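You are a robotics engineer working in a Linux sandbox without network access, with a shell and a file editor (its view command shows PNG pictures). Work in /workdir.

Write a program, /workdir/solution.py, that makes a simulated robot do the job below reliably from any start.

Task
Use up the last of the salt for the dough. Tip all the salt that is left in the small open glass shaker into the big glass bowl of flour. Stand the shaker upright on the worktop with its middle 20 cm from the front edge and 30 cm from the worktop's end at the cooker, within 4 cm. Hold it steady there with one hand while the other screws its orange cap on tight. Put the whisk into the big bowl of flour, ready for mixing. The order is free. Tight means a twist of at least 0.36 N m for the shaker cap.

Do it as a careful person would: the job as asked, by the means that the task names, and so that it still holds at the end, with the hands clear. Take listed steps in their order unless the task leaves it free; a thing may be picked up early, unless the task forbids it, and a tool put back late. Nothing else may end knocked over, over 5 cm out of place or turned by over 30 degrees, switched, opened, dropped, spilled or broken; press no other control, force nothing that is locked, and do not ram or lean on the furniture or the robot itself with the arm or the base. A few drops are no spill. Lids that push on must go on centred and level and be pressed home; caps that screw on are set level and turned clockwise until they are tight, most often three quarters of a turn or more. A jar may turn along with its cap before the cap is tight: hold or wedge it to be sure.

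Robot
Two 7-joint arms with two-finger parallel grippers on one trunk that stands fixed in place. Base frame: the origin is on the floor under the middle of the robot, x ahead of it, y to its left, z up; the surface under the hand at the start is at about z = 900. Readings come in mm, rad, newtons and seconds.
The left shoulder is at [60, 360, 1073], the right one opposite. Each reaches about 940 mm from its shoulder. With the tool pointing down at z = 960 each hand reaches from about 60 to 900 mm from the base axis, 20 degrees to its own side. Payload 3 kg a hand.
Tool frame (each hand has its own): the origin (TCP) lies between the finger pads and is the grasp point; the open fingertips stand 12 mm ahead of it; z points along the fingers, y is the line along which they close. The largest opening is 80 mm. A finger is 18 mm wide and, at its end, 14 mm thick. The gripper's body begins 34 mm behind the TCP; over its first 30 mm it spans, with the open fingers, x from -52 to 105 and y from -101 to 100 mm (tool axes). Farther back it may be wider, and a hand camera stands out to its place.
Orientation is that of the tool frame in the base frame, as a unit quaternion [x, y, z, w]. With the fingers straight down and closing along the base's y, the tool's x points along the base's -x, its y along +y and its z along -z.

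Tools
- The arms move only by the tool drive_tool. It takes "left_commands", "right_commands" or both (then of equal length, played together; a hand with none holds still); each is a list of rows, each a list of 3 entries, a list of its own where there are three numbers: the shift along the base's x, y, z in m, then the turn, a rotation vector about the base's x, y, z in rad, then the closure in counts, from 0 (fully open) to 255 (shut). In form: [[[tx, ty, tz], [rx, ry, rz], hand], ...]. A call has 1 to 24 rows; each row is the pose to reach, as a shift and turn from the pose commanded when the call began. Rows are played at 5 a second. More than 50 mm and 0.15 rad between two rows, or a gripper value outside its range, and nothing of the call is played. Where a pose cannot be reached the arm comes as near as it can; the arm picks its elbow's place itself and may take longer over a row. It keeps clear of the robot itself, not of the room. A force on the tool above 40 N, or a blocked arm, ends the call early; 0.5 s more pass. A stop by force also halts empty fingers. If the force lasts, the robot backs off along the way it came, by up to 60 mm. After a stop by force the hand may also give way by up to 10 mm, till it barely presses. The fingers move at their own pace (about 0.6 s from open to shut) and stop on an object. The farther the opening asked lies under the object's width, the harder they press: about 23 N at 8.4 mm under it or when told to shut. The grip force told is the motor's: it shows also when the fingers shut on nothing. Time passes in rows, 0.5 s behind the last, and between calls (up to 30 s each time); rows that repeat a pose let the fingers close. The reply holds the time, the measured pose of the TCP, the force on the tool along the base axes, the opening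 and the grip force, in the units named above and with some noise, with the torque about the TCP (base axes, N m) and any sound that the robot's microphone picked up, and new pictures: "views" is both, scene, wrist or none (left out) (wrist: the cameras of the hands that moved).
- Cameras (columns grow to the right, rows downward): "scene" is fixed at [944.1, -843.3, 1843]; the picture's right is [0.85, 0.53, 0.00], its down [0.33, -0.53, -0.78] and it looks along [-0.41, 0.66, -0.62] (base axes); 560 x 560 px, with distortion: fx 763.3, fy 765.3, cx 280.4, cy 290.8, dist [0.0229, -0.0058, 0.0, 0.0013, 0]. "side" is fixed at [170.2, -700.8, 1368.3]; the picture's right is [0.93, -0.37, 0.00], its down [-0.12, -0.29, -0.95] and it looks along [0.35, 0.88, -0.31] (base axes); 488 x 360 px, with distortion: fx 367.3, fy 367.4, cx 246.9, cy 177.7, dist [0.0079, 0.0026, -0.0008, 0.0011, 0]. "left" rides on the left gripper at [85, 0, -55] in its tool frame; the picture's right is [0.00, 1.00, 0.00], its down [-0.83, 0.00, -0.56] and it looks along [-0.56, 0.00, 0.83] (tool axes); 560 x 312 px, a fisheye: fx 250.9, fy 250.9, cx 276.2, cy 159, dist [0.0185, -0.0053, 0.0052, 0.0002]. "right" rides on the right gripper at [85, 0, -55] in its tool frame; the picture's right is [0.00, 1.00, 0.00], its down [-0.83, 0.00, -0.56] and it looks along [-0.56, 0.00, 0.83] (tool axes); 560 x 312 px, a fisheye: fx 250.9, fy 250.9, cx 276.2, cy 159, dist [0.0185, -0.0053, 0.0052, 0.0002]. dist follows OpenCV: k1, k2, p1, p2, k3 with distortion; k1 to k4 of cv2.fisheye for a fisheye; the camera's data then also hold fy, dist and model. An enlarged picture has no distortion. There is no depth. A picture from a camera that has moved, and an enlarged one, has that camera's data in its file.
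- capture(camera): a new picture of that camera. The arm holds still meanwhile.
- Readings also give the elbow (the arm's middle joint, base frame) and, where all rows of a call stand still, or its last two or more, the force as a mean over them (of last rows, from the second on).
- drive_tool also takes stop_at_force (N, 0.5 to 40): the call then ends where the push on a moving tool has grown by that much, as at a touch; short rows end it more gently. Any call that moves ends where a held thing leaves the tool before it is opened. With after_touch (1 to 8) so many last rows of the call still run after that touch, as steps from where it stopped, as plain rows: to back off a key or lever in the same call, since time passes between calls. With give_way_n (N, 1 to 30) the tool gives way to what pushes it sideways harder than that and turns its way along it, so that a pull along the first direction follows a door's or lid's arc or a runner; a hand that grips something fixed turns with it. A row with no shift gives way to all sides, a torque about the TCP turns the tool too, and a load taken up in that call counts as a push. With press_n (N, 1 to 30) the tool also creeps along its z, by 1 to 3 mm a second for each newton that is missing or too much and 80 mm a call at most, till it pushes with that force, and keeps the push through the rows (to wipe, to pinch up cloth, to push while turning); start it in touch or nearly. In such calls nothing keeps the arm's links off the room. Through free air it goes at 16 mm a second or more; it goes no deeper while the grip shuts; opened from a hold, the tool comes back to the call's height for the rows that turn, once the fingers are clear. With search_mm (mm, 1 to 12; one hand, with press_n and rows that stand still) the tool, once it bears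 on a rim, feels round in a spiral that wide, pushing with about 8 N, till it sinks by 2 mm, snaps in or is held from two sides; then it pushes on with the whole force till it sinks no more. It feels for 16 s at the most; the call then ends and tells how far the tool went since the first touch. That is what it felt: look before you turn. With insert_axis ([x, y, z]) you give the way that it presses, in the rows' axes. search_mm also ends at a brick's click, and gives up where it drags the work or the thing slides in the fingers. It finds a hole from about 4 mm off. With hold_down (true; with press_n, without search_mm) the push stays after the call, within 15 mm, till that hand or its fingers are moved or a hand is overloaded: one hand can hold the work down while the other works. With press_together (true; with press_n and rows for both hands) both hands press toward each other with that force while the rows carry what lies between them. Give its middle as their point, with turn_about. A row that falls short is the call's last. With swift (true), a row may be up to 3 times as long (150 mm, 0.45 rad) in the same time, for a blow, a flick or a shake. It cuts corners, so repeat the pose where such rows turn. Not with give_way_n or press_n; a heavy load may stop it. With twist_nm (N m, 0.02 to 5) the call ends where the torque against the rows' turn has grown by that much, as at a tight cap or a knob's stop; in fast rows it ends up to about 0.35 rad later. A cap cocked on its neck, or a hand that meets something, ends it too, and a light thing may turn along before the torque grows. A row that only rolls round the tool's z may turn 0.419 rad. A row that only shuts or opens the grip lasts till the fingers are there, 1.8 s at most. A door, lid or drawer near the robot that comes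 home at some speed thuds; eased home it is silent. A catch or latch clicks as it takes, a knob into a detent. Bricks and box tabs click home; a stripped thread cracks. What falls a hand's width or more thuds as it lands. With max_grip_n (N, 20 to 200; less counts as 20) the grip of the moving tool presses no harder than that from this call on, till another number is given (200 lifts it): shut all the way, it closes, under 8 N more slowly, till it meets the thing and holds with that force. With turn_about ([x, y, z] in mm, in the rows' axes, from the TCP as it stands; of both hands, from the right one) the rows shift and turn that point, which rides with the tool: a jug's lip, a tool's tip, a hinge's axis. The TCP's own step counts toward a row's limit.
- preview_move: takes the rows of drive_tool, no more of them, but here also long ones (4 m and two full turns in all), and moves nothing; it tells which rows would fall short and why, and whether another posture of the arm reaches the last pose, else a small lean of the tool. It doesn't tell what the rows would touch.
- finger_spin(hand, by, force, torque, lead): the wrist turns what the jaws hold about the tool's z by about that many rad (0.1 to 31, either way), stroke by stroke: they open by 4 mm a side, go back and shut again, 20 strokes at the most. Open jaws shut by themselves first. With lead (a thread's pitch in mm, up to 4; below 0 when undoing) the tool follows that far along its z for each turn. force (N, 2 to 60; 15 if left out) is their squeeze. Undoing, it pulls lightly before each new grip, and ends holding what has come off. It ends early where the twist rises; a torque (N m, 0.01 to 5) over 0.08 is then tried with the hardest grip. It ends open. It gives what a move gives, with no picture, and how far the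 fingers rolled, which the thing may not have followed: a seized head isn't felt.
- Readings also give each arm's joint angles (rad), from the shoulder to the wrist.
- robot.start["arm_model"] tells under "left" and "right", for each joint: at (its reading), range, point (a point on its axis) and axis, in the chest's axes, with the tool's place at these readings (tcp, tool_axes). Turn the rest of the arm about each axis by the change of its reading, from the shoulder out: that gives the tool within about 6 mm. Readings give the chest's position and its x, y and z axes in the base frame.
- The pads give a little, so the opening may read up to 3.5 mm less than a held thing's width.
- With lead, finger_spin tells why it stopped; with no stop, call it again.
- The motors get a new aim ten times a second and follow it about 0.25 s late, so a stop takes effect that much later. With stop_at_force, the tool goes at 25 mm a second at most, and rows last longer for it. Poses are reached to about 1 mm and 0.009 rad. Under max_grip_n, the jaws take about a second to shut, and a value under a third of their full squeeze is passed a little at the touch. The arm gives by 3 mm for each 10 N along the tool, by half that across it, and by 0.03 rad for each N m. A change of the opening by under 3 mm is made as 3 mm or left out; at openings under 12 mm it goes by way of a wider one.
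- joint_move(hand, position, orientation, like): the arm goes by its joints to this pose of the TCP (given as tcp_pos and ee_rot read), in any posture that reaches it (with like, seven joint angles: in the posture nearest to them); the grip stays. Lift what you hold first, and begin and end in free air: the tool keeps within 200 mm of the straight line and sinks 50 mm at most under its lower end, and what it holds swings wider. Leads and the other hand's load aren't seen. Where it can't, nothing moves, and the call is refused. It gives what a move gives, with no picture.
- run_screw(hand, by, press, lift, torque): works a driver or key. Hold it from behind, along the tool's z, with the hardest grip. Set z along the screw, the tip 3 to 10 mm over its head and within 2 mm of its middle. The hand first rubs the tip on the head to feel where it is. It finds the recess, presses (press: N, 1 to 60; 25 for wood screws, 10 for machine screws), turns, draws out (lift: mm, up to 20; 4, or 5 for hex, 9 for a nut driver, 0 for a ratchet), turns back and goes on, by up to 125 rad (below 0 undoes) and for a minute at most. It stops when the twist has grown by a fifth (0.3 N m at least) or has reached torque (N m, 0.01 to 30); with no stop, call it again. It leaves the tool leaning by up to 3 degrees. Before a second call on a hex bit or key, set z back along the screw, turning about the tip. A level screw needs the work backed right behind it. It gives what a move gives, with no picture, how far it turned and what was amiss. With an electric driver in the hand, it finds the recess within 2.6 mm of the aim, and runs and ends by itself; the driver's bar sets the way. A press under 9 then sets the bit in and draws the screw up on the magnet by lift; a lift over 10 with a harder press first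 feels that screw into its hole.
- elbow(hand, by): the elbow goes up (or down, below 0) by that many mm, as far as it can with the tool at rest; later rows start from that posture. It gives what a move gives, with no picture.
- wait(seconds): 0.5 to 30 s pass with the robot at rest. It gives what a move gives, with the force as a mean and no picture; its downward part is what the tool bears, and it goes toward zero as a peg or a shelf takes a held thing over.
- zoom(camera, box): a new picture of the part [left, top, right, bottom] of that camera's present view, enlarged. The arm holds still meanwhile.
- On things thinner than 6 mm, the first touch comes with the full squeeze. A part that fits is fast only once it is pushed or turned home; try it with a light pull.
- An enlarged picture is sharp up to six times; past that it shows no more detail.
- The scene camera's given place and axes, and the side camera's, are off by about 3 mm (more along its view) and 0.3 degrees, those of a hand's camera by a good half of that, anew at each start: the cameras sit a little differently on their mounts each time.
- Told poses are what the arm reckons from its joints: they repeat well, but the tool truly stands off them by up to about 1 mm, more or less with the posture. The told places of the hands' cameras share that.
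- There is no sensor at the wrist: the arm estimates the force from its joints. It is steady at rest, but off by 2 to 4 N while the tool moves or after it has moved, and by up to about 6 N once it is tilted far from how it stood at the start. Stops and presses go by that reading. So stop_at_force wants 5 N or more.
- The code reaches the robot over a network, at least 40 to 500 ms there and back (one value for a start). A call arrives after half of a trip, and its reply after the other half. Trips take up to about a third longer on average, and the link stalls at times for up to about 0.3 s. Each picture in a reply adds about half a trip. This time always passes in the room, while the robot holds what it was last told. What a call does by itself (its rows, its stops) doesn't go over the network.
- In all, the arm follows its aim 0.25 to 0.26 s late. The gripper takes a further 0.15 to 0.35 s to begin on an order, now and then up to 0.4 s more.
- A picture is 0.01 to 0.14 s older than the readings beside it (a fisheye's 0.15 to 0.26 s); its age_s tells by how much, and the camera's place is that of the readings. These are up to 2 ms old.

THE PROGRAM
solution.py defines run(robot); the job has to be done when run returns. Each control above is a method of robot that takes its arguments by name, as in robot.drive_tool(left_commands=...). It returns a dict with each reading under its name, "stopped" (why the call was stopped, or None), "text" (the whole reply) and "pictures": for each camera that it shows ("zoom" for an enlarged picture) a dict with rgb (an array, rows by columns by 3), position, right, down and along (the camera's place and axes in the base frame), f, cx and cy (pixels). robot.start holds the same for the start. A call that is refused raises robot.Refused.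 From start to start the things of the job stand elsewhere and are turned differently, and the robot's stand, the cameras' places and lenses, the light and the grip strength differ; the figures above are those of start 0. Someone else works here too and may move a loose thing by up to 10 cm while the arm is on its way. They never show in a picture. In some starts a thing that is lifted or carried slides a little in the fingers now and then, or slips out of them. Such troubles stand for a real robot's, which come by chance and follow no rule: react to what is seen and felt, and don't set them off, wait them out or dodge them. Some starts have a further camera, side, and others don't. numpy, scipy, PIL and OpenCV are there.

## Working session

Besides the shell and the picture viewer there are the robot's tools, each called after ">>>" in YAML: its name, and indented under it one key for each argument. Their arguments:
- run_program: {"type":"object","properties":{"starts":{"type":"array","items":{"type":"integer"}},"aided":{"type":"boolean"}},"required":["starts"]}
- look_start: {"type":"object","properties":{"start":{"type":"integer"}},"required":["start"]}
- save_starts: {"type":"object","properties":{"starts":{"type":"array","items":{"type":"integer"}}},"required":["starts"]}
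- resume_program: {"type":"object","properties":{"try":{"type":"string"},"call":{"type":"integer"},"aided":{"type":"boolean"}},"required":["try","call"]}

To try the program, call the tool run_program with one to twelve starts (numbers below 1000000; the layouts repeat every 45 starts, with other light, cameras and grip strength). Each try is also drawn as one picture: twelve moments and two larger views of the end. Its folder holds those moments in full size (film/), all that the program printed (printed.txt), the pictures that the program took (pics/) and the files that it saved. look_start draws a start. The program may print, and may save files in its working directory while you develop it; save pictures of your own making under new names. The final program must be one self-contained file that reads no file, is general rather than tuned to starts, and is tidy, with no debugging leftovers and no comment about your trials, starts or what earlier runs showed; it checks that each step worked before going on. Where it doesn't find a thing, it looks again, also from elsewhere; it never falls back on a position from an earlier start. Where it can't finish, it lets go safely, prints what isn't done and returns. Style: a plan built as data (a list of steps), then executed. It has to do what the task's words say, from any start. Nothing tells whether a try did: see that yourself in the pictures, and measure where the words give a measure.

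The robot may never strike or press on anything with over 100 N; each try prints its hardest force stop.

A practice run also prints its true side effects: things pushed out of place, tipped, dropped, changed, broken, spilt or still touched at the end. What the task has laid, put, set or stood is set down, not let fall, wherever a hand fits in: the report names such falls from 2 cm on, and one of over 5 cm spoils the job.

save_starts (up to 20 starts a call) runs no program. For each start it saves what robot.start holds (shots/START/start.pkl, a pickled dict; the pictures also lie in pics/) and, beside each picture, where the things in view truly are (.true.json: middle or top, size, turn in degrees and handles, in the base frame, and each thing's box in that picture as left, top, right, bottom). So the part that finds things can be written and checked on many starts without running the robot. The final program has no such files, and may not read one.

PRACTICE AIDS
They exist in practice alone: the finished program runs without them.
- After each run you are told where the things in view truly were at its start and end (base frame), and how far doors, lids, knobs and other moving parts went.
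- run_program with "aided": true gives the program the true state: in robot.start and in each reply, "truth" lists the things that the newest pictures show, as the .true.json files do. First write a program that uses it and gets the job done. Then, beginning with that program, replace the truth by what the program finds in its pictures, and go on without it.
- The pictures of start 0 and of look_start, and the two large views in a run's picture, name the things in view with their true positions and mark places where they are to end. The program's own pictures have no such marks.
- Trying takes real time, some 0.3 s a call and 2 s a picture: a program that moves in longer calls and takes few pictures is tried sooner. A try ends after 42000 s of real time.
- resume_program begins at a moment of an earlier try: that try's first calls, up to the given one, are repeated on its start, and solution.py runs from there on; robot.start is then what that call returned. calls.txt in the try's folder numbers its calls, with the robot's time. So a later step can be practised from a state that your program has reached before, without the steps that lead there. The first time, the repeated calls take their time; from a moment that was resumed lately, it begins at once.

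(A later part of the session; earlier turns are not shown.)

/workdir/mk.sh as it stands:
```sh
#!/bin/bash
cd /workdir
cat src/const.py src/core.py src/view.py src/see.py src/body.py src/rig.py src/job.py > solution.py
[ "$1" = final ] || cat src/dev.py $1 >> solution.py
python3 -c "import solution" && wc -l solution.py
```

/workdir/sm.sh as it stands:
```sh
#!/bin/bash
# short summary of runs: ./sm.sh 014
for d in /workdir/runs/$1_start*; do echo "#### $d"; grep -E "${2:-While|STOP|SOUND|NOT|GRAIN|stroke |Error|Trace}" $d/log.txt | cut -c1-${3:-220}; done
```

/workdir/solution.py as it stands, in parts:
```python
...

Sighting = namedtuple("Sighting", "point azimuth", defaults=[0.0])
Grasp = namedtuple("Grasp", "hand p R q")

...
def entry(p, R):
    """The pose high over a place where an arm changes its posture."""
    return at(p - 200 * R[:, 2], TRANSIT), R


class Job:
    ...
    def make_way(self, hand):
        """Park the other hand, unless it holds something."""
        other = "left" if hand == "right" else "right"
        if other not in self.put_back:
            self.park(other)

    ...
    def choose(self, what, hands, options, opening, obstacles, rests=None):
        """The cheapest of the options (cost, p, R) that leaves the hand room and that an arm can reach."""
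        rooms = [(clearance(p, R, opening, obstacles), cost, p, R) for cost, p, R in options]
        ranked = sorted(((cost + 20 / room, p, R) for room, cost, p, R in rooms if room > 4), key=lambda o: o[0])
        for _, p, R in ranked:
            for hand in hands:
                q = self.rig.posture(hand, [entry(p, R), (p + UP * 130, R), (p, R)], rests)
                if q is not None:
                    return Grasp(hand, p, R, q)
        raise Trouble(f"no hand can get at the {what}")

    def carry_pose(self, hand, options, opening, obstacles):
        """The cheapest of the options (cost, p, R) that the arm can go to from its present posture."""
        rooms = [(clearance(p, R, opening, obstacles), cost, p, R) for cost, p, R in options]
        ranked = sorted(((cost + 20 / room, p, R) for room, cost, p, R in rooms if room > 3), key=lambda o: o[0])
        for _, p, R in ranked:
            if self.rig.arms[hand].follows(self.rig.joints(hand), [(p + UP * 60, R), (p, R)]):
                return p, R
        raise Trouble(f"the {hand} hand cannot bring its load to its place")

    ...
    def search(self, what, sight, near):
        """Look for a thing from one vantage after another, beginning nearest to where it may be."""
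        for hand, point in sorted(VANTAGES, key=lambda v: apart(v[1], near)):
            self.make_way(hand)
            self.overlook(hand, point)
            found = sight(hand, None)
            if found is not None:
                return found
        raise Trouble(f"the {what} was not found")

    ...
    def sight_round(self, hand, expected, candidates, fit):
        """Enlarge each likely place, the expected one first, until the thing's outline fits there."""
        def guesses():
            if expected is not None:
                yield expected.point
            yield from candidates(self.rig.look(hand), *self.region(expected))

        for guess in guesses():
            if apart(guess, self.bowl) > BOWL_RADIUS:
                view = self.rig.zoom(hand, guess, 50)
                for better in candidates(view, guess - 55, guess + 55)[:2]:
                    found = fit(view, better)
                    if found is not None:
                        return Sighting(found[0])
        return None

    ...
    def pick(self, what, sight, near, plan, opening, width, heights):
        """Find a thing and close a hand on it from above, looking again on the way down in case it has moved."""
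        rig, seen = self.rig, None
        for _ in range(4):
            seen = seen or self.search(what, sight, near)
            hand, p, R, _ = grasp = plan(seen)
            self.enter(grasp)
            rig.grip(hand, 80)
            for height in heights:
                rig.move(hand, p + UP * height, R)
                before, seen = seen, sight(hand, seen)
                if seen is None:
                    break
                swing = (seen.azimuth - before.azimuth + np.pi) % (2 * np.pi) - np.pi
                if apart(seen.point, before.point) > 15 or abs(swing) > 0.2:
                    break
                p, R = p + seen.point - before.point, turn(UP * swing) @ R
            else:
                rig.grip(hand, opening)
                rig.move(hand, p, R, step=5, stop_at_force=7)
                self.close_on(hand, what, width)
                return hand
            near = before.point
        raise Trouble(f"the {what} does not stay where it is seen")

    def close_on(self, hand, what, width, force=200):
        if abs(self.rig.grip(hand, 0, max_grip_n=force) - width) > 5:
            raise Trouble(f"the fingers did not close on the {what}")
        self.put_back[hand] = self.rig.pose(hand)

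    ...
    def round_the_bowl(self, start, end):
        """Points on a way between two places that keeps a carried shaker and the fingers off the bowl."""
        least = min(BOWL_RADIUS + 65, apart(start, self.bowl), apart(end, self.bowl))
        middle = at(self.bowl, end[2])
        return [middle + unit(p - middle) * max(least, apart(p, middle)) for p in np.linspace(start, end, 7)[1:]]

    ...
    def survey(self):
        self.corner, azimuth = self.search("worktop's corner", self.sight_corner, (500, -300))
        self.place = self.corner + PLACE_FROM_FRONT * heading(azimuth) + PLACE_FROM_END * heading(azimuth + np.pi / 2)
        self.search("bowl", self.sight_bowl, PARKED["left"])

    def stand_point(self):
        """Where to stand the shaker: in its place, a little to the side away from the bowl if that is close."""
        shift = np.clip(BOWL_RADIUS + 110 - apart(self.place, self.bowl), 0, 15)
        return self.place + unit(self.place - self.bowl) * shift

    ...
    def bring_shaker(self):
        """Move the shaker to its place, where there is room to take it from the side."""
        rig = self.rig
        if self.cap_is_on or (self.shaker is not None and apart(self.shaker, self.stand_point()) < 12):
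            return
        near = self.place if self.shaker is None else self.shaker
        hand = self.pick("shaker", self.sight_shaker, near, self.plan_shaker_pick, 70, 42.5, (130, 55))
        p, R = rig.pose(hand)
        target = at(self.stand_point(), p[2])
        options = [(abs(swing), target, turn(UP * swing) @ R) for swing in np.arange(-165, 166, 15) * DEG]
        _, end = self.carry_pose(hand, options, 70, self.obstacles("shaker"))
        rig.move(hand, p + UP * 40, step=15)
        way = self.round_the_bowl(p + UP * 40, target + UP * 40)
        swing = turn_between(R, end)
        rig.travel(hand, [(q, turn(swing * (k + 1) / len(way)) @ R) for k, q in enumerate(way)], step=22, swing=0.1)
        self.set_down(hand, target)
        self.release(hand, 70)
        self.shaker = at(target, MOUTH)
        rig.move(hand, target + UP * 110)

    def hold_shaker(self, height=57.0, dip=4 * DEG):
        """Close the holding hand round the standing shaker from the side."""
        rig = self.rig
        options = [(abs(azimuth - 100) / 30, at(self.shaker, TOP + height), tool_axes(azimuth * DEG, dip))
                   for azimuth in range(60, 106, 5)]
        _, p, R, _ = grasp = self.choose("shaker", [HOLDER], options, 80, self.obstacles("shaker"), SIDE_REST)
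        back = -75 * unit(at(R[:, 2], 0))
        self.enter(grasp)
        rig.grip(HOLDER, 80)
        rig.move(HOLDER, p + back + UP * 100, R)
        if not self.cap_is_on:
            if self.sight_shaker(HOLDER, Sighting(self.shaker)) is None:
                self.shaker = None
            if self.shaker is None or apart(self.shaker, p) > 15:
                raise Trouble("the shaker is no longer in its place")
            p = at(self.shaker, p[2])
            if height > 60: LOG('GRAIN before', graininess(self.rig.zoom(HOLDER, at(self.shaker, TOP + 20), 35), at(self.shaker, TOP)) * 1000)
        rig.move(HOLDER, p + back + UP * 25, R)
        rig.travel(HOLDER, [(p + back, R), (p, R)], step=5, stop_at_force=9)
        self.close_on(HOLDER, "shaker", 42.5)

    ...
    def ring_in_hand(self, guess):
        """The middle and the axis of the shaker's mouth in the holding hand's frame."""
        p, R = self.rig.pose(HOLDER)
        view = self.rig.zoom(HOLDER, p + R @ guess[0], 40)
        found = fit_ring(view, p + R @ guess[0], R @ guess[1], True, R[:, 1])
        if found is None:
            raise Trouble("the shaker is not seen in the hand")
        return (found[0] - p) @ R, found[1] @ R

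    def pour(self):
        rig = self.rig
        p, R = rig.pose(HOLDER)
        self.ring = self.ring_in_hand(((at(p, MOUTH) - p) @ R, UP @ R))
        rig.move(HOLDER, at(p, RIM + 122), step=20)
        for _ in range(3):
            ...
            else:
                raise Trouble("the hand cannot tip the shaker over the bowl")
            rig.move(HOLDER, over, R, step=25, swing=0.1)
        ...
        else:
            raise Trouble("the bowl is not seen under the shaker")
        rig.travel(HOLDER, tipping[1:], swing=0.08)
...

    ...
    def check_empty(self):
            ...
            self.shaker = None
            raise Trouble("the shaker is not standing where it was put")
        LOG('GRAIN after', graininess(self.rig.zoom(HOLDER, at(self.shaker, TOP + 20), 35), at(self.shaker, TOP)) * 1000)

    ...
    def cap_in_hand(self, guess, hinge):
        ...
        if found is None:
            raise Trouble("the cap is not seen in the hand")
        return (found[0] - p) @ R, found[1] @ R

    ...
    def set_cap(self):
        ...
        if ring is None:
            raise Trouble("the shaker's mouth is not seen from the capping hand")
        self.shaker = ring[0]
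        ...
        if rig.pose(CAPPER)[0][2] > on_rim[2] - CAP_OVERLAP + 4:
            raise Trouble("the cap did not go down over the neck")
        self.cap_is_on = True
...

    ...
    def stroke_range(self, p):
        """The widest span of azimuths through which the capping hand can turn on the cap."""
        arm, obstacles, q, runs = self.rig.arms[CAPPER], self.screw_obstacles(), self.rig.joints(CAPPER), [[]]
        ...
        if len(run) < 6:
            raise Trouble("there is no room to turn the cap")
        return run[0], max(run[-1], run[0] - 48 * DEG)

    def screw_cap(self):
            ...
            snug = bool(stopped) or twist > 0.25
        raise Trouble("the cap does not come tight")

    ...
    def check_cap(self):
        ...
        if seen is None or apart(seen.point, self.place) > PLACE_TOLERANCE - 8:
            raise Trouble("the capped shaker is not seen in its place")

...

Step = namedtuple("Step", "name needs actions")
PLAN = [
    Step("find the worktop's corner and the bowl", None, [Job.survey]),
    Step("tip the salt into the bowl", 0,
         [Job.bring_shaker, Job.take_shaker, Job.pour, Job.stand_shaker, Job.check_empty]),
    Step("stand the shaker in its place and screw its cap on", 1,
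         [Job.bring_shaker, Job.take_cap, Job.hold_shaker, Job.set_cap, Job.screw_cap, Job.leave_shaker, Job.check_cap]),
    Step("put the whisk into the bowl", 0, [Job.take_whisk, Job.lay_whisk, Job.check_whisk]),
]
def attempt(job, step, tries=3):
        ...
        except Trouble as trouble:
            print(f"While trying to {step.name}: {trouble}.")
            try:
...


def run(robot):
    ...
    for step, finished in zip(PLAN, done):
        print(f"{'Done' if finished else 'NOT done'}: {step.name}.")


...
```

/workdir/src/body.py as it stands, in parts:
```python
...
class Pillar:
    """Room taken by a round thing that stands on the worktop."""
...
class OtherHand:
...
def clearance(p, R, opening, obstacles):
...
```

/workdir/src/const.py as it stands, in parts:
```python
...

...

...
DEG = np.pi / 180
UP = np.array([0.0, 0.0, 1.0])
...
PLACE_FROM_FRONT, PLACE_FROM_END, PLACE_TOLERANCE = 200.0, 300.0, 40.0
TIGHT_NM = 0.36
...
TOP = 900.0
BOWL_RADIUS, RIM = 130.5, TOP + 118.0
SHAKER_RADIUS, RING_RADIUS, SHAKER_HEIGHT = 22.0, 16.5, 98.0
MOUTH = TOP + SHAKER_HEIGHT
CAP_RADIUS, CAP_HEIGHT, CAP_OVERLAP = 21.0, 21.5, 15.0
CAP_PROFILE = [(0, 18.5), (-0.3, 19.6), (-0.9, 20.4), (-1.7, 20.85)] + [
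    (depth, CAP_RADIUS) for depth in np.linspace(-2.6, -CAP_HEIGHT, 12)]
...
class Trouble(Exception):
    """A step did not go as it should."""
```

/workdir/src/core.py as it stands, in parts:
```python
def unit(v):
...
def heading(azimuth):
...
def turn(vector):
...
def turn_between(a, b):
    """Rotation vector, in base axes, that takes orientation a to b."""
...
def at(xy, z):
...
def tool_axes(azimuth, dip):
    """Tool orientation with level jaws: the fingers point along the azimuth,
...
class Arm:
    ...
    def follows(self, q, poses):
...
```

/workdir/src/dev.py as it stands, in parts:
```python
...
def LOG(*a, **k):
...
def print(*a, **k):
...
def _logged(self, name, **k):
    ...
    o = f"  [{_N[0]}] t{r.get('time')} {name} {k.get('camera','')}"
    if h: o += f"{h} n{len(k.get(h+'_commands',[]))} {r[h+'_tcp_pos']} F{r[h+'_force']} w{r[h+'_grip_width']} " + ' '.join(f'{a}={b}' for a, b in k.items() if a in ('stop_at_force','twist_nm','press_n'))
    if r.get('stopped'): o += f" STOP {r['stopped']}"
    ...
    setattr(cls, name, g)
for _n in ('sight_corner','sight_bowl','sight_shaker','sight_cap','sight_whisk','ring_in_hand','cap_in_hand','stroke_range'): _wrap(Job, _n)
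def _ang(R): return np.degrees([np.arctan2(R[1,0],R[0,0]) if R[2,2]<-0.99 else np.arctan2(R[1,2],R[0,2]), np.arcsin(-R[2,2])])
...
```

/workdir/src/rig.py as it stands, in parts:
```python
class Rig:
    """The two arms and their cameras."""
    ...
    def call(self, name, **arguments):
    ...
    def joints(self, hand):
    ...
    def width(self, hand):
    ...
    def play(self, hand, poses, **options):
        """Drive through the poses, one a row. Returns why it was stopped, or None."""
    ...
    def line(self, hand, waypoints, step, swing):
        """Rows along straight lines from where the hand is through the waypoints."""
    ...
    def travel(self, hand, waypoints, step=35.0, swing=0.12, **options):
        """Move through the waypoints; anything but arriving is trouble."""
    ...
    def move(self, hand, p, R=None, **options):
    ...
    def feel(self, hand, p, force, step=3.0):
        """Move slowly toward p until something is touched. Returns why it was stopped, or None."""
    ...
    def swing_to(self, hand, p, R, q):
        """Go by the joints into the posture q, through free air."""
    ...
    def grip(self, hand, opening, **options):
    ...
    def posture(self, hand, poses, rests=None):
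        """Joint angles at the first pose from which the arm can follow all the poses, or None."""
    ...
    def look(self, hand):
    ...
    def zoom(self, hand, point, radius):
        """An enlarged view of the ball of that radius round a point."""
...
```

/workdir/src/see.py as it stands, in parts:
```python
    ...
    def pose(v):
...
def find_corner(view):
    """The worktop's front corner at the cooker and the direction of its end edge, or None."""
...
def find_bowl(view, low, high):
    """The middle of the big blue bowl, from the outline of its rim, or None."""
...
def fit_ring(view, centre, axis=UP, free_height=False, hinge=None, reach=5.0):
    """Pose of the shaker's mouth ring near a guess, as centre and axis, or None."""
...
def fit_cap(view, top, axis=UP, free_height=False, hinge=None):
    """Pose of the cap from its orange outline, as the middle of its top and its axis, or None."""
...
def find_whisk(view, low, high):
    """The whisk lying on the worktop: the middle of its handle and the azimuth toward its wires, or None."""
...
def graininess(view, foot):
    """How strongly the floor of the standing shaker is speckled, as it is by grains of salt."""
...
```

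```bash
cd /workdir && cat > src/job.py <<'E'


HOLDER, CAPPER = "right", "left"
LOOKING = tool_axes(np.pi, 75 * DEG)
PARKED = {"left": (480, 330, 1375), "right": (430, -400, 1350)}
VANTAGES = [("right", (498, -200, 1375)), ("right", (530, -40, 1290)), ("right", (620, -290, 1250)),
            ("right", (400, -280, 1375)), ("left", (480, 330, 1375)), ("left", (560, 500, 1300)),
            ("left", (570, 170, 1290)), ("left", (420, 480, 1350))]
TRANSIT, POUR_HEIGHT = TOP + 310.0, RIM + 122.0
SIDE_REST = [[0, 0.5, 0, 1.8, 2.0, 1.3, 0.8]]
SCREW_DIP, SCREW_OPENING = 65 * DEG, 54.0
WHISK_TILT = 28 * DEG

Sighting = namedtuple("Sighting", "point azimuth", defaults=[0.0])
Grasp = namedtuple("Grasp", "hand p R q")
Hold = namedtuple("Hold", "what p R width")


def apart(a, b):
    return np.linalg.norm(np.asarray(a)[:2] - np.asarray(b)[:2])


def entry(p, R):
    """The pose high over a place where an arm changes its posture."""
    return at(p - 200 * R[:, 2], TRANSIT), R


def roomy(options, opening, obstacles, least):
    """The options (cost, p, R) that leave the hand room, as poses, the best first."""
    rooms = [(clearance(p, R, opening, obstacles), cost, p, R) for cost, p, R in options]
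    ranked = sorted(((cost + 20 / room, p, R) for room, cost, p, R in rooms if room > least), key=lambda o: o[0])
    return [(p, R) for _, p, R in ranked]


class Job:
    """What is known of the things, and the actions that the plan is made of."""

    def __init__(self, robot):
        self.rig = Rig(robot)
        self.corner = self.place = self.bowl = self.shaker = self.whisk = None
        self.held_ring = self.held_cap = self.whisk_hand = None
        self.holds, self.openings = {}, {hand: 80 for hand in PARKED}
        self.cap_is_on = False

    # Getting about

    def rise(self, hand):
        rig = self.rig
        p, R = rig.pose(hand)
        if p[2] < TRANSIT - 10:
            stopped = rig.play(hand, rig.line(hand, [(at(p, max(p[2], RIM + 60)), R), entry(p, R)], 35, 0.1))
            if stopped or rig.pose(hand)[0][2] < RIM + 100:
                raise Trouble(f"the {hand} hand cannot rise")

    def overlook(self, hand, point):
        rig, point = self.rig, np.array(point, float)
        p, R = rig.pose(hand)
        if np.linalg.norm(p - point) < 5:
            return
        self.rise(hand)
        if np.linalg.norm(turn_between(R, LOOKING)) < 0.4:
            rig.move(hand, point, LOOKING, step=48)
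        else:
            rig.swing_to(hand, point, LOOKING, rig.posture(hand, [(point, LOOKING)]))

    def park(self, hand):
        self.overlook(hand, PARKED[hand])

    def make_way(self, hand):
        """Park the other hand, unless it holds something."""
        other = "left" if hand == "right" else "right"
        if other not in self.holds:
            self.park(other)

    def enter(self, grasp):
        self.make_way(grasp.hand)
        self.rise(grasp.hand)
        self.rig.swing_to(grasp.hand, *entry(grasp.p, grasp.R), grasp.q)

    def obstacles(self, *but):
        things = {"bowl": (self.bowl, BOWL_RADIUS, RIM), "shaker": (self.shaker, SHAKER_RADIUS, MOUTH + 7)}
        return [Pillar(*thing) for name, thing in things.items() if name not in but and thing[0] is not None]

    def choose(self, what, hands, options, opening, obstacles, rests=None):
        """The best of the options that an arm can reach in some posture."""
        for p, R in roomy(options, opening, obstacles, 4):
            for hand in hands:
                q = self.rig.posture(hand, [entry(p, R), (p + UP * 130, R), (p, R)], rests)
                if q is not None:
                    return Grasp(hand, p, R, q)
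        raise Trouble(f"no hand can get at the {what}")

    def carry_pose(self, hand, options, opening, obstacles):
        """The best of the options that the arm can go to from its present posture."""
        for p, R in roomy(options, opening, obstacles, 3):
            if self.rig.arms[hand].follows(self.rig.joints(hand), [(p + UP * 60, R), (p, R)]):
                return p, R
        raise Trouble(f"the {hand} hand cannot bring its load to its place")

    # Looking

    def search(self, what, sight, near):
        """Look for a thing from one vantage after another, beginning nearest to where it may be."""
        for hand, point in sorted(VANTAGES, key=lambda v: apart(v[1], near)):
            self.make_way(hand)
            self.overlook(hand, point)
            found = sight(hand, None)
            if found is not None:
                return found
        raise Trouble(f"the {what} was not found")

    def region(self, expected, reach=130):
        if expected is None:
            return self.corner - 20, self.corner + [640, 1400, 0]
        return expected.point - reach, expected.point + reach

    def sight_corner(self, hand, _):
        return find_corner(self.rig.look(hand))

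    def sight_bowl(self, hand, _=None):
        found = find_bowl(self.rig.look(hand), self.corner, self.corner + [500, 1000, 0])
        if found is not None:
            self.bowl = found
        return found

    def sight_round(self, hand, expected, candidates, fit):
        """Enlarge each likely place, the expected one first, until the thing's outline fits there."""
        def guesses():
            if expected is not None:
                yield expected.point
            yield from candidates(self.rig.look(hand), *self.region(expected))

        for guess in guesses():
            if apart(guess, self.bowl) > BOWL_RADIUS:
                view = self.rig.zoom(hand, guess, 50)
                for better in candidates(view, guess - 55, guess + 55)[:2]:
                    found = fit(view, better)
                    if found is not None:
                        return Sighting(found[0])
        return None

    def sight_shaker(self, hand, expected):
        found = self.sight_round(hand, expected, ring_candidates, fit_ring)
        self.shaker = None if found is None else found.point
        return found

    def sight_cap(self, hand, expected, top=TOP + CAP_HEIGHT):
        return self.sight_round(hand, expected, functools.partial(cap_candidates, top=top), fit_lone_cap)

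    def sight_whisk(self, hand, expected):
        found = find_whisk(self.rig.look(hand), *self.region(expected))
        if found is None:
            return None
        middle, azimuth = found
        self.whisk = Sighting(middle + 10 * heading(azimuth), azimuth)
        return self.whisk

    # Taking and putting

    def pick(self, what, sight, near, plan, opening, width, heights):
        """Find a thing and close a hand on it from above, looking again on the way down in case it has moved."""
        rig, seen = self.rig, None
        for _ in range(4):
            seen = seen or self.search(what, sight, near)
            hand, p, R, _ = grasp = plan(seen)
            self.enter(grasp)
            self.release(hand, 80)
            for height in heights:
                rig.move(hand, p + UP * height, R)
                before, seen = seen, sight(hand, seen)
                if seen is None:
                    break
                swing = (seen.azimuth - before.azimuth + np.pi) % (2 * np.pi) - np.pi
                if apart(seen.point, before.point) > 15 or abs(swing) > 0.2:
                    break
                p, R = seen.point + turn(UP * swing) @ (p - before.point), turn(UP * swing) @ R
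            else:
                self.release(hand, opening)
                rig.travel(hand, [(p + UP * (heights[-1] - 10), R), (p, R)], step=5, stop_at_force=7)
                self.close_on(hand, what, width)
                return hand
            near = before.point
        raise Trouble(f"the {what} does not stay where it is seen")

    def close_on(self, hand, what, width, force=200):
        if abs(self.rig.grip(hand, 0, max_grip_n=force) - width) > 5:
            raise Trouble(f"the fingers did not close on the {what}")
        self.holds[hand] = Hold(what, *self.rig.pose(hand), self.rig.width(hand))

    def check_hold(self, hand):
        hold = self.holds[hand]
        if abs(self.rig.width(hand) - hold.width) > 3:
            raise Trouble(f"the {hold.what} has slipped in the fingers")

    def carry(self, hand, waypoints, step=22.0, swing=0.1):
        self.rig.travel(hand, waypoints, step, swing)
        self.check_hold(hand)

    def release(self, hand, opening=None):
        """Open the fingers, by default as far as they were before they closed."""
        self.openings[hand] = opening or self.openings[hand]
        self.rig.grip(hand, self.openings[hand])
        self.holds.pop(hand, None)

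    def set_down(self, hand, p):
        """Lower what the hand holds until it stands; the hand is then at p, unless the thing has slid."""
        rig = self.rig
        for _ in range(4):
            before = rig.pose(hand)[0][2]
            rig.feel(hand, p - UP * 6, 5, step=5)
            height = rig.pose(hand)[0][2]
            if height < p[2] + 8 or height > before - 2:
                return

    def round_the_bowl(self, start, end):
        """Points on a way between two places that keeps a carried shaker and the fingers off the bowl."""
        least = min(BOWL_RADIUS + 65, apart(start, self.bowl), apart(end, self.bowl))
        middle = at(self.bowl, end[2])
        return [middle + unit(p - middle) * max(least, apart(p, middle)) for p in np.linspace(start, end, 7)[1:]]

    # The worktop and the bowl

    def survey(self):
        self.corner, azimuth = self.search("worktop's corner", self.sight_corner, (500, -300))
        self.place = self.corner + PLACE_FROM_FRONT * heading(azimuth) + PLACE_FROM_END * heading(azimuth + np.pi / 2)
        self.search("bowl", self.sight_bowl, PARKED["left"])

    def stand_point(self):
        """Where to stand the shaker: in its place, a little to the side away from the bowl if that is close."""
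        shift = np.clip(BOWL_RADIUS + 110 - apart(self.place, self.bowl), 0, 15)
        return self.place + unit(self.place - self.bowl) * shift

    # The shaker

    def plan_shaker_pick(self, seen):
        options = []
        for dip in np.array([90, 70, 55]) * DEG:
            z = MOUTH - (28 - 18 * np.cos(dip)) / np.sin(dip)
            options += [(np.cos(dip) + 0.2 * np.cos(azimuth - 2.5), at(seen.point, z), tool_axes(azimuth, dip))
                        for azimuth in np.arange(-180, 180, 15) * DEG]
        return self.choose("shaker", ("right", "left"), options, 70, self.obstacles("shaker"))

    def bring_shaker(self):
        """Move the shaker to its place, where there is room to take it from the side."""
        rig = self.rig
        if self.cap_is_on or (self.shaker is not None and apart(self.shaker, self.stand_point()) < 12):
            return
        near = self.place if self.shaker is None else self.shaker
        hand = self.pick("shaker", self.sight_shaker, near, self.plan_shaker_pick, 70, 42.5, (130, 55))
        p, R = rig.pose(hand)
        target = at(self.stand_point(), p[2])
        options = [(abs(swing), target, turn(UP * swing) @ R) for swing in np.arange(-165, 166, 15) * DEG]
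        swing = turn_between(R, self.carry_pose(hand, options, 70, self.obstacles("shaker"))[1])
        self.carry(hand, [(p + UP * 40, R)], step=15)
        way = self.round_the_bowl(p + UP * 40, target + UP * 40)
        rig.travel(hand, [(q, turn(swing * (k + 1) / len(way)) @ R) for k, q in enumerate(way)], step=22, swing=0.1)
        self.set_down(hand, target)
        self.release(hand)
        self.shaker = at(target, MOUTH)
        rig.move(hand, target + UP * 110)

    def hold_shaker(self, height=57.0, dip=4 * DEG):
        """Close the holding hand round the standing shaker from the side."""
        rig = self.rig
        options = [(abs(azimuth - 100) / 30, at(self.shaker, TOP + height), tool_axes(azimuth * DEG, dip))
                   for azimuth in range(60, 106, 5)]
        _, p, R, _ = grasp = self.choose("shaker", [HOLDER], options, 80, self.obstacles("shaker"), SIDE_REST)
        back = -75 * unit(at(R[:, 2], 0))
        self.enter(grasp)
        self.release(HOLDER, 80)
        rig.move(HOLDER, p + back + UP * 100, R)
        sight = self.sight_capped_shaker if self.cap_is_on else self.sight_shaker
        seen = sight(HOLDER, Sighting(self.shaker))
        if seen is None or apart(seen.point, p) > 15:
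            raise Trouble("the shaker is no longer in its place")
        p = at(seen.point, p[2])
        if height > 60: LOG('GRAIN before', graininess(self.rig.zoom(HOLDER, at(self.shaker, TOP + 20), 35), at(self.shaker, TOP)) * 1000)
        rig.move(HOLDER, p + back + UP * 25, R)
        rig.travel(HOLDER, [(p + back, R), (p, R)], step=5, stop_at_force=9)
        self.close_on(HOLDER, "shaker", 42.5)

    def ring_in_hand(self, middle, axis):
        """The middle and the axis of the shaker's mouth in the holding hand's frame, from a guess at them."""
        p, R = self.rig.pose(HOLDER)
        view = self.rig.zoom(HOLDER, p + R @ middle, 40)
        for slide in (0, 8, 16):
            found = fit_ring(view, p + R @ (middle - slide * axis), R @ axis, True, R[:, 1])
            if found is not None:
                LOG('RING', slide, (found[0] - p) @ R - middle, np.degrees(np.arcsin(np.cross(axis, found[1] @ R)[1])).round(1))
                return (found[0] - p) @ R, found[1] @ R
        raise Trouble("the shaker is not seen in the hand")

    def lift_shaker(self):
        self.hold_shaker(63.0, 8 * DEG)
        p, R = self.rig.pose(HOLDER)
        self.held_ring = self.ring_in_hand((at(p, MOUTH) - p) @ R, UP @ R)
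        self.carry(HOLDER, [(at(p, POUR_HEIGHT), R)])
        mouth, axis = self.ring_in_hand(*self.held_ring)
        if np.linalg.norm(mouth - self.held_ring[0]) > 12 or axis @ self.held_ring[1] < np.cos(12 * DEG):
            raise Trouble("the shaker has slid in the fingers")

    def tipping_poses(self):
        """Poses that roll the shaker over sideways with its mouth above the middle of the bowl."""
        for azimuth in np.array([75, 60, 90, 45]) * DEG:
            R = tool_axes(azimuth, 4 * DEG)
            over = at(self.bowl - 32 * heading(azimuth + np.pi / 2), POUR_HEIGHT)
            poses = [(over, turn(-R[:, 2] * roll * DEG) @ R) for roll in (0, 85, 170)]
            if self.rig.arms[HOLDER].follows(self.rig.joints(HOLDER), poses):
                return poses
        raise Trouble("the hand cannot tip the shaker over the bowl")

    def pour(self):
        for _ in range(3):
            bowl, poses = self.bowl, self.tipping_poses()
            self.carry(HOLDER, poses[:1])
            if self.sight_bowl(CAPPER) is not None and apart(self.bowl, bowl) < 20:
                break
        else:
            raise Trouble("the bowl is not seen under the shaker")
        self.rig.travel(HOLDER, poses[1:], swing=0.08)
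        self.rig.call("wait", seconds=1.5)
        self.carry(HOLDER, poses[1::-1], swing=0.14)

    def stand_shaker(self):
        hold = self.holds[HOLDER]
        self.carry(HOLDER, [(at(self.stand_point(), POUR_HEIGHT), hold.R)])
        mouth, axis = self.ring_in_hand(*self.held_ring)
        R = turn(np.cross(hold.R @ axis, hold.R @ self.held_ring[1])) @ hold.R
        target = at(self.stand_point(), hold.p[2]) + hold.R @ self.held_ring[0] - R @ mouth
        self.carry(HOLDER, [(at(target, POUR_HEIGHT), R), (target + UP * 30, R)])
        self.set_down(HOLDER, target)
        self.release(HOLDER)
        self.shaker = at(self.stand_point(), MOUTH)
        self.withdraw_holder()

    def withdraw_holder(self):
        p, R = self.rig.pose(HOLDER)
        back = -75 * unit(at(R[:, 2], 0))
        self.rig.travel(HOLDER, [(p + UP * 2 + back, R), (p + back + UP * 100, R)], step=20)

    def check_empty(self):
        if self.sight_shaker(HOLDER, Sighting(self.shaker)) is None:
            raise Trouble("the shaker is not standing where it was put")
        LOG('GRAIN after', graininess(self.rig.zoom(HOLDER, at(self.shaker, TOP + 20), 35), at(self.shaker, TOP)) * 1000)

    # The cap

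    def plan_cap_pick(self, seen):
        options = [(slant / 8 + abs(azimuth - 20) / 90, at(seen.point, TOP + 15 + slant / 15),
                    tool_axes(azimuth * DEG, (90 - slant) * DEG))
                   for slant in (25, 30, 35, 40) for azimuth in range(-60, 116, 5)]
        return self.choose("cap", [CAPPER], options, 58, self.obstacles())

    def cap_in_hand(self, top, axis, may_tilt):
        """The middle of the cap's top and its axis in the capping hand's frame, from a guess at them."""
        p, R = self.rig.pose(CAPPER)
        view = self.rig.zoom(CAPPER, p, 38)
        found = fit_cap(view, p + R @ top, R @ axis, True, R[:, 1] if may_tilt else None)
        if found is None:
            raise Trouble("the cap is not seen in the hand")
        LOG('CAP', (found[0] - p) @ R - top, 'dz', round((found[0] - p - R @ top)[2], 1), 'tilt', np.degrees(np.arcsin(np.cross(axis, found[1] @ R)[1])).round(1))
        return (found[0] - p) @ R, found[1] @ R

    def take_cap(self):
        if self.cap_is_on:
            return
        self.pick("cap", self.sight_cap, self.place, self.plan_cap_pick, 58, 41.5, (140, 45))
        p, R = self.rig.pose(CAPPER)
        self.held_cap = self.cap_in_hand((at(p, TOP + CAP_HEIGHT) - p) @ R, UP @ R, False)
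        waiting = turn(UP * (-55 * DEG - np.arctan2(R[1, 2], R[0, 2]))) @ R
        aside = self.shaker + 130 * heading(155 * DEG)
        self.carry(CAPPER, [(at(p, RIM + 70), R)])
        self.carry(CAPPER, [(at(aside, RIM + 70), waiting)], swing=0.13)

    def screw_obstacles(self):
        return self.obstacles("shaker") + [OtherHand(*self.rig.pose(HOLDER), self.rig.width(HOLDER))]

    def aim_cap(self):
        """Look at the held cap and the mouth from just beside it: the hand's pose with the cap level on the rim."""
        rig, hold = self.rig, self.holds[CAPPER]
        seated = at(self.shaker, hold.p[2] + SHAKER_HEIGHT - CAP_OVERLAP)
        options = [(0, seated, turn(UP * swing) @ hold.R) for swing in np.arange(-175, 30, 5) * DEG]
        _, R = self.carry_pose(CAPPER, options, SCREW_OPENING, self.screw_obstacles())
        peek = at(self.shaker - 48 * unit(at(R[:, 2], 0)), MOUTH + 45)
        self.carry(CAPPER, [(at(peek, rig.pose(CAPPER)[0][2]), R), (peek, R), (peek, R)])
        top, axis = self.cap_in_hand(*self.held_cap, True)
        ring = fit_ring(rig.zoom(CAPPER, self.shaker, 32), self.shaker)
        if ring is None:
            raise Trouble("the shaker's mouth is not seen from the capping hand")
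        LOG('MOUTH', ring[0])
        self.shaker = ring[0]
        R = rig.pose(CAPPER)[1]
        tilt = np.cross(R @ axis, UP)
        if np.linalg.norm(tilt) > 8 * DEG or np.linalg.norm(top - self.held_cap[0]) > 8:
            raise Trouble("the cap has slid in the fingers")
        if np.linalg.norm(tilt) > 3 * DEG:
            R = turn(tilt) @ R
        slide = (hold.R @ self.held_cap[0] - R @ top)[2]
        return at(self.shaker - R @ (top - axis * CAP_HEIGHT), hold.p[2] + SHAKER_HEIGHT + slide), R

    def set_cap(self):
        rig = self.rig
        if self.cap_is_on:
            return self.return_to_cap()
        on_rim, R = self.aim_cap()
        seated = on_rim - UP * CAP_OVERLAP
        self.carry(CAPPER, [(at(on_rim, rig.pose(CAPPER)[0][2]), R), (on_rim + UP * 7, R)], step=12)
        rig.move(CAPPER, on_rim + UP * 6, R)
        rig.feel(CAPPER, seated - UP * 0.5, 5, step=1.5)
        if rig.pose(CAPPER)[0][2] > seated[2] + 5:
            rig.play(CAPPER, [rig.pose(CAPPER)] * 6, press_n=8, search_mm=4, insert_axis=[0, 0, -1])
        if rig.pose(CAPPER)[0][2] > seated[2] + 5:
            raise Trouble("the cap did not go down over the neck")
        self.cap_is_on = True
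        self.shaker = self.shaker + at(rig.pose(CAPPER)[0] - on_rim, 0)
        self.release(CAPPER, SCREW_OPENING)

    def sight_capped_shaker(self, hand, expected):
        found = self.sight_cap(hand, Sighting(at(expected.point, CAPPED_TOP)), CAPPED_TOP)
        if found is not None:
            self.shaker = at(found.point, MOUTH)
        return found

    def return_to_cap(self):
        """Bring the open capping hand down round the cap that already sits on the held shaker."""
        p = at(self.rig.pose(HOLDER)[0], MOUTH + 2)
        options = [(0, p, tool_axes(azimuth * DEG, SCREW_DIP)) for azimuth in range(-80, -30, 5)]
        grasp = self.choose("cap", [CAPPER], options, SCREW_OPENING, self.screw_obstacles())
        self.enter(grasp)
        self.release(CAPPER, SCREW_OPENING)
        self.rig.travel(CAPPER, [(p + UP * 130, grasp.R), (p + UP * 30, grasp.R)])
        self.rig.move(CAPPER, p, step=5, stop_at_force=7)
        self.shaker = at(p, MOUTH)

    def stroke_range(self, p):
        """The widest span of azimuths through which the capping hand can turn on the cap."""
        arm, obstacles, q, runs = self.rig.arms[CAPPER], self.screw_obstacles(), self.rig.joints(CAPPER), [[]]
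        for azimuth in np.arange(-10, -100, -3) * DEG:
            R = tool_axes(azimuth, SCREW_DIP)
            if clearance(p, R, SCREW_OPENING, obstacles) > 3.5 and arm.follows(q, [(p, R)]):
                runs[-1].append(azimuth)
            else:
                runs.append([])
        run = max(runs, key=len)
        if len(run) < 6:
            raise Trouble("there is no room to turn the cap")
        return run[0], max(run[-1], run[0] - 48 * DEG)

    def screw_cap(self):
        """Turn the cap stroke by stroke; once it resists, short strokes tighten it and measure the twist."""
        rig = self.rig
        p = at(self.shaker, MOUTH + 2)
        first, last = self.stroke_range(p)
        snug = False
        for _ in range(int(4 * np.pi / (first - last))):
            rig.move(CAPPER, p, tool_axes(first, SCREW_DIP), step=10, swing=0.14)
            self.close_on(CAPPER, "cap", 41.5, force=25)
            end = tool_axes(first - 9 * DEG if snug else last, SCREW_DIP)
            rows = rig.line(CAPPER, [(p, end)], 10, 0.04 if snug else 0.08)
            stopped = rig.play(CAPPER, rows, **({} if snug else {"twist_nm": 0.55}))
            loaded = rig.twist(CAPPER) - rig.twist(HOLDER)
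            self.release(CAPPER)
            twist = (loaded - rig.twist(CAPPER) + rig.twist(HOLDER)) / 2
            LOG('stroke', snug, bool(stopped), round(twist, 2))
            if snug and twist > TIGHT_NM + 0.14:
                return
            snug = bool(stopped) or twist > 0.25
        raise Trouble("the cap does not come tight")

    def leave_shaker(self):
        rig = self.rig
        rig.move(CAPPER, rig.pose(CAPPER)[0] + UP * 110, step=20)
        self.release(CAPPER, 80)
        self.release(HOLDER)
        self.withdraw_holder()
        self.park(HOLDER)

    def check_cap(self):
        seen = self.sight_capped_shaker(CAPPER, Sighting(self.shaker))
        if seen is None or apart(seen.point, self.place) > PLACE_TOLERANCE - 8:
            raise Trouble("the capped shaker is not seen in its place")

    # The whisk

    def plan_whisk_pick(self, seen):
        options = [(cost + abs(shift) / 8 + abs(skew) / 3, at(seen.point + shift * heading(seen.azimuth), TOP + 15),
                    tool_axes(seen.azimuth + flip + skew * DEG, 90 * DEG))
                   for cost, flip in ((0, np.pi), (2, 0)) for shift in (0, 15, 30, -15) for skew in (0, 12, -12, 24, -24)]
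        return self.choose("whisk", ("left", "right"), options, 55, self.obstacles())

    def take_whisk(self):
        hand = self.pick("whisk", self.sight_whisk, self.bowl + [0, 350, 0], self.plan_whisk_pick, 55, 23, (220, 90))
        self.whisk_hand = hand
        self.carry(hand, [(at(self.holds[hand].p, RIM + 70), None)])

    def lay_whisk(self):
        """Lay the whisk with its wires in the flour and its handle on the rim."""
        rig, hand = self.rig, self.whisk_hand
        _, p, R, _ = self.holds[hand]
        lying = R[:, 0] * np.sign(R[:, 0] @ heading(self.whisk.azimuth))
        inward = (p - self.whisk.point) @ lying
        reach, height = 100 - inward * np.cos(WHISK_TILT), RIM + 6 - inward * np.sin(WHISK_TILT)
        tilted = turn(np.cross(UP, lying) * WHISK_TILT) @ R
        options = [(-np.cos(azimuth + 110 * DEG), at(self.bowl - reach * heading(azimuth), height),
                    turn(UP * (azimuth - np.arctan2(lying[1], lying[0]))) @ tilted)
                   for azimuth in np.arange(-180, 180, 10) * DEG]
        end, tilted = self.carry_pose(hand, options, 45, self.obstacles("bowl"))
        way = unit(at(self.bowl - end, 0))
        level = turn(-np.cross(UP, way) * WHISK_TILT) @ tilted
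        self.carry(hand, [(at(end - 60 * way, RIM + 100), level)], step=25)
        self.sight_bowl(hand)
        end = at(self.bowl - reach * way, height)
        self.carry(hand, [(at(end, RIM + 100), level), (end + UP * 40, tilted)], step=15, swing=0.08)
        rig.feel(hand, end, 5)
        self.release(hand, 45)
        p, R = rig.pose(hand)
        rig.move(hand, p - 70 * R[:, 2], step=20)

    def check_whisk(self):
        self.park('right'); self.park('left')
        self.rig.zoom("left", at(self.bowl, RIM), 200)

    # Giving up

    def bring_back(self, hand):
        """Take what the hand carries back over the place where it was picked up; an empty hand leaves."""
        if hand not in self.holds or self.rig.width(hand) < 10:
            return self.leave(hand)
        here, hold = self.rig.pose(hand)[0], self.holds[hand]
        if apart(here, hold.p) > 10:
            high = max(here[2], POUR_HEIGHT if hand == HOLDER else RIM + 70)
            upright = [(at(here, high), hold.R)] if hand == HOLDER else []
            self.rig.travel(hand, [(at(here, high), None)] + upright + [(at(hold.p, high), None)], step=22)

    def put_back(self, hand):
        if hand in self.holds:
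            here, hold = self.rig.pose(hand)[0], self.holds[hand]
            if here[2] > hold.p[2] + 5 and self.rig.width(hand) > 10:
                self.rig.move(hand, at(hold.p, here[2]), hold.R)
                self.set_down(hand, hold.p)
            self.leave(hand)

    def leave(self, hand):
        self.release(hand)
        p, R = self.rig.pose(hand)
        if R[2, 2] > -0.5 and p[2] < RIM + 30:
            self.withdraw_holder()
        self.park(hand)

    def let_go(self):
        """Put back whatever is held and take the hands away, the upper one first."""
        for action, hand in ((self.bring_back, CAPPER), (self.bring_back, HOLDER),
                             (self.put_back, HOLDER), (self.put_back, CAPPER)):
            try:
                action(hand)
            except Trouble as trouble:
                print(f"While letting go: {trouble}.")


Step = namedtuple("Step", "name needs actions")
PLAN = [
    Step("find the worktop's corner and the bowl", None, [Job.survey]),
    Step("tip the salt into the bowl", 0,
         [Job.bring_shaker, Job.lift_shaker, Job.pour, Job.stand_shaker, Job.check_empty]),
    Step("stand the shaker in its place and screw its cap on", 1,
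         [Job.bring_shaker, Job.take_cap, Job.hold_shaker, Job.set_cap, Job.screw_cap, Job.leave_shaker, Job.check_cap]),
    Step("put the whisk into the bowl", 0, [Job.take_whisk, Job.lay_whisk, Job.check_whisk]),
]


def attempt(job, step, tries=5):
    for _ in range(tries):
        try:
            if job.holds:
                raise Trouble("a hand is not free")
            for action in step.actions:
                LOG('==', action.__name__)
                action(job)
            return True
        except Trouble as trouble:
            print(f"While trying to {step.name}: {trouble}.")
            job.let_go()
    return False


def run(robot):
    job, done = Job(robot), []
    for step in PLAN:
        done.append((step.needs is None or done[step.needs]) and attempt(job, step))
    for step, finished in zip(PLAN, done):
        print(f"{'Done' if finished else 'NOT done'}: {step.name}.")
E
sed -i 's/^CAP_PROFILE = /CAPPED_TOP = MOUTH + 4.0\nCAP_PROFILE = /' src/const.py
sed -i "s/'ring_in_hand','cap_in_hand',//" src/dev.py
sed -i 's/While|STOP|SOUND|NOT|GRAIN|stroke |Error|Trace/While|SOUND|NOT|GRAIN|RING|CAP|Error|Trace|press_n/' sm.sh
./mk.sh
```

```text
1285 solution.py
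```

>>> run_program:
  starts: [0,1,3,4,5,6]
  aided: true

```text
start 0: the program ran to its end; ended at 291 s after 147 calls; force stops 0; side effects: none; picture: runs/017_start0/film.png
truly, at the start (base frame, mm): salt shaker middle [738.0, -44.0, 949.0], turned -180.0 degrees; glass mixing bowl middle [454.0, 34.0, 959.0], turned 171.0 degrees; worktop front top [475.0, 300.0, 900.0], turned -90.0 degrees; whisk middle [445.0, 413.0, 922.0], turned 154.0 degrees; kitchen scale tare button middle [652.0, 146.0, 919.0], slid to -0.0 (shut 0.0, open 2.0)
truly, at the end (base frame, mm): salt shaker middle [554.0, -165.0, 949.0], turned 167.0 degrees; glass mixing bowl middle [454.0, 34.0, 959.0], turned 171.0 degrees; worktop front top [475.0, 300.0, 900.0], turned -90.0 degrees; whisk middle [468.0, 63.0, 993.0], turned -109.0 degrees; shaker cap middle [554.0, -165.0, 991.0], turned 138.0 degrees
truly, parts that move: kitchen scale tare button slides from 0 (shut) to 2 (open) mm: -0 at the start, -0 to -0 on the way, -0 at the end; top baking unit drawer slides from 0 (shut) to 475 (open) mm: 0 at the start, 0 to 0 on the way, 0 at the end; second baking unit drawer slides from 0 (shut) to 475 (open) mm: 0 at the start, 0 to 0 on the way, 0 at the end; cooker front left knob turns from 180 (shut) to 0 (open) degrees: 180 at the start, 180 to 180 on the way, 180 at the end; right baking cupboard door turns from 0 (shut) to 108 (open) degrees: 0 at the start, 0 to 0 on the way, 0 at the end

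start 1: the program ran to its end; ended at 300 s after 146 calls; force stops 0; side effects: none; picture: runs/017_start1/film.png
truly, at the start (base frame, mm): salt shaker middle [727.0, -159.0, 949.0], turned 73.0 degrees; glass mixing bowl middle [590.0, 70.0, 959.0], turned -90.0 degrees; worktop front top [525.0, 300.0, 900.0], turned -90.0 degrees; whisk middle [559.0, 451.0, 922.0], turned -40.0 degrees
truly, at the end (base frame, mm): salt shaker middle [602.0, -163.0, 949.0], turned 52.0 degrees; glass mixing bowl middle [590.0, 70.0, 959.0], turned -90.0 degrees; worktop front top [525.0, 300.0, 900.0], turned -90.0 degrees; whisk middle [591.0, 94.0, 991.0], turned -111.0 degrees
truly, parts that move: kitchen scale tare button slides from 0 (shut) to 2 (open) mm: -0 at the start, -0 to -0 on the way, -0 at the end; top baking unit drawer slides from 0 (shut) to 475 (open) mm: 0 at the start, 0 to 0 on the way, 0 at the end; second baking unit drawer slides from 0 (shut) to 475 (open) mm: 0 at the start, 0 to 0 on the way, 0 at the end; cooker front left knob turns from 180 (shut) to 0 (open) degrees: 180 at the start, 180 to 180 on the way, 180 at the end; right baking cupboard door turns from 0 (shut) to 108 (open) degrees: 0 at the start, 0 to 0 on the way, 0 at the end

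start 3: the program ran to its end; ended at 593 s after 296 calls; force stops 0; side effects: none; picture: runs/017_start3/film.png
truly, at the start (base frame, mm): salt shaker middle [751.0, -160.0, 949.0], turned -151.0 degrees; glass mixing bowl middle [448.0, 70.0, 959.0], turned -15.0 degrees; worktop front top [475.0, 300.0, 900.0], turned -90.0 degrees; whisk middle [400.0, 420.0, 922.0], turned -103.0 degrees; kitchen scale tare button middle [652.0, 145.0, 919.0], slid to -0.0 (shut 0.0, open 2.0); shaker cap middle [430.0, -150.0, 911.0], turned -90.0 degrees; kitchen scale middle [735.0, 205.0, 909.0], turned -87.0 degrees
truly, at the end (base frame, mm): salt shaker middle [552.0, -147.0, 949.0], turned -155.0 degrees; glass mixing bowl middle [448.0, 70.0, 959.0], turned -15.0 degrees; worktop front top [475.0, 300.0, 900.0], turned -90.0 degrees; whisk middle [454.0, 92.0, 990.0], turned -108.0 degrees
truly, parts that move: kitchen scale tare button slides from 0 (shut) to 2 (open) mm: -0 at the start, -0 to -0 on the way, -0 at the end; top baking unit drawer slides from 0 (shut) to 475 (open) mm: 0 at the start, 0 to 0 on the way, 0 at the end; cooker front left knob turns from 180 (shut) to 0 (open) degrees: 180 at the start, 180 to 180 on the way, 180 at the end
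While trying to stand the shaker in its place and screw its cap on: the shaker's mouth is not seen from the capping hand.
While trying to stand the shaker in its place and screw its cap on: the shaker's mouth is not seen from the capping hand.
While trying to stand the shaker in its place and screw its cap on: the shaker's mouth is not seen from the capping hand.
While trying to stand the shaker in its place and screw its cap on: the shaker's mouth is not seen from the capping hand.

start 4: the program ran to its end; ended at 280 s after 146 calls; force stops 0; side effects: none; picture: runs/017_start4/film.png
truly, at the start (base frame, mm): salt shaker middle [835.0, -86.0, 949.0], turned 94.0 degrees; glass mixing bowl middle [525.0, 53.0, 959.0], turned 0.0 degrees; worktop front top [525.0, 300.0, 900.0], turned -90.0 degrees; whisk middle [507.0, 314.0, 921.0], turned 5.0 degrees
truly, at the end (base frame, mm): salt shaker middle [607.0, -159.0, 949.0], turned 54.0 degrees; glass mixing bowl middle [525.0, 53.0, 959.0], turned 0.0 degrees; worktop front top [525.0, 300.0, 900.0], turned -90.0 degrees; whisk middle [528.0, 76.0, 991.0], turned -109.0 degrees
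truly, parts that move: kitchen scale tare button slides from 0 (shut) to 2 (open) mm: -0 at the start, -0 to -0 on the way, -0 at the end; top baking unit drawer slides from 0 (shut) to 475 (open) mm: 0 at the start, 0 to 0 on the way, 0 at the end; second baking unit drawer slides from 0 (shut) to 475 (open) mm: 0 at the start, 0 to 0 on the way, 0 at the end; cooker front left knob turns from 180 (shut) to 0 (open) degrees: 180 at the start, 180 to 180 on the way, 180 at the end; right baking cupboard door turns from 0 (shut) to 108 (open) degrees: 0 at the start, 0 to 0 on the way, 0 at the end

start 5: the program ran to its end; ended at 311 s after 146 calls; force stops 0; side effects: none; picture: runs/017_start5/film.png
truly, at the start (base frame, mm): salt shaker middle [684.0, -260.0, 949.0], turned 152.0 degrees; glass mixing bowl middle [590.0, 20.0, 959.0], turned -90.0 degrees; worktop front top [525.0, 250.0, 900.0], turned -90.0 degrees; whisk middle [500.0, 396.0, 922.0], turned -160.0 degrees; shaker cap middle [480.0, -200.0, 911.0], turned -90.0 degrees
truly, at the end (base frame, mm): salt shaker middle [598.0, -217.0, 949.0], turned 145.0 degrees; glass mixing bowl middle [590.0, 20.0, 959.0], turned -90.0 degrees; worktop front top [525.0, 250.0, 900.0], turned -90.0 degrees; whisk middle [594.0, 42.0, 990.0], turned -109.0 degrees; shaker cap middle [598.0, -217.0, 991.0], turned -173.0 degrees
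truly, parts that move: top baking unit drawer slides from 0 (shut) to 475 (open) mm: 0 at the start, 0 to 0 on the way, 0 at the end; kitchen scale tare button slides from 0 (shut) to 2 (open) mm: -0 at the start, -0 to -0 on the way, -0 at the end; second baking unit drawer slides from 0 (shut) to 475 (open) mm: 0 at the start, 0 to 0 on the way, 0 at the end; cooker front left knob turns from 180 (shut) to 0 (open) degrees: 180 at the start, 180 to 180 on the way, 180 at the end

start 6: the program ran to its end; ended at 401 s after 200 calls; force stops 0; side effects: none; picture: runs/017_start6/film.png
truly, at the start (base frame, mm): salt shaker middle [784.0, -104.0, 949.0], turned -151.0 degrees; glass mixing bowl middle [573.0, 80.0, 959.0], turned 90.0 degrees; worktop front top [575.0, 300.0, 900.0], turned -90.0 degrees; whisk middle [589.0, 426.0, 922.0], turned -110.0 degrees; shaker cap middle [530.0, -150.0, 911.0], turned -90.0 degrees
truly, at the end (base frame, mm): salt shaker middle [647.0, -146.0, 949.0], turned -156.0 degrees; glass mixing bowl middle [573.0, 80.0, 959.0], turned 90.0 degrees; worktop front top [575.0, 300.0, 900.0], turned -90.0 degrees; whisk middle [579.0, 106.0, 993.0], turned -110.0 degrees
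truly, parts that move: kitchen scale tare button slides from 0 (shut) to 2 (open) mm: -0 at the start, -0 to -0 on the way, -0 at the end; top baking unit drawer slides from 0 (shut) to 475 (open) mm: 0 at the start, 0 to 0 on the way, 0 at the end; second baking unit drawer slides from 0 (shut) to 475 (open) mm: 0 at the start, 0 to 0 on the way, 0 at the end; cooker front left knob turns from 180 (shut) to 0 (open) degrees: 180 at the start, 180 to 180 on the way, 180 at the end
While trying to tip the salt into the bowl: the right hand was stopped: stopped in row 11 (right hand): the held thing left the tool; the commanded pose is now the measured one.
```

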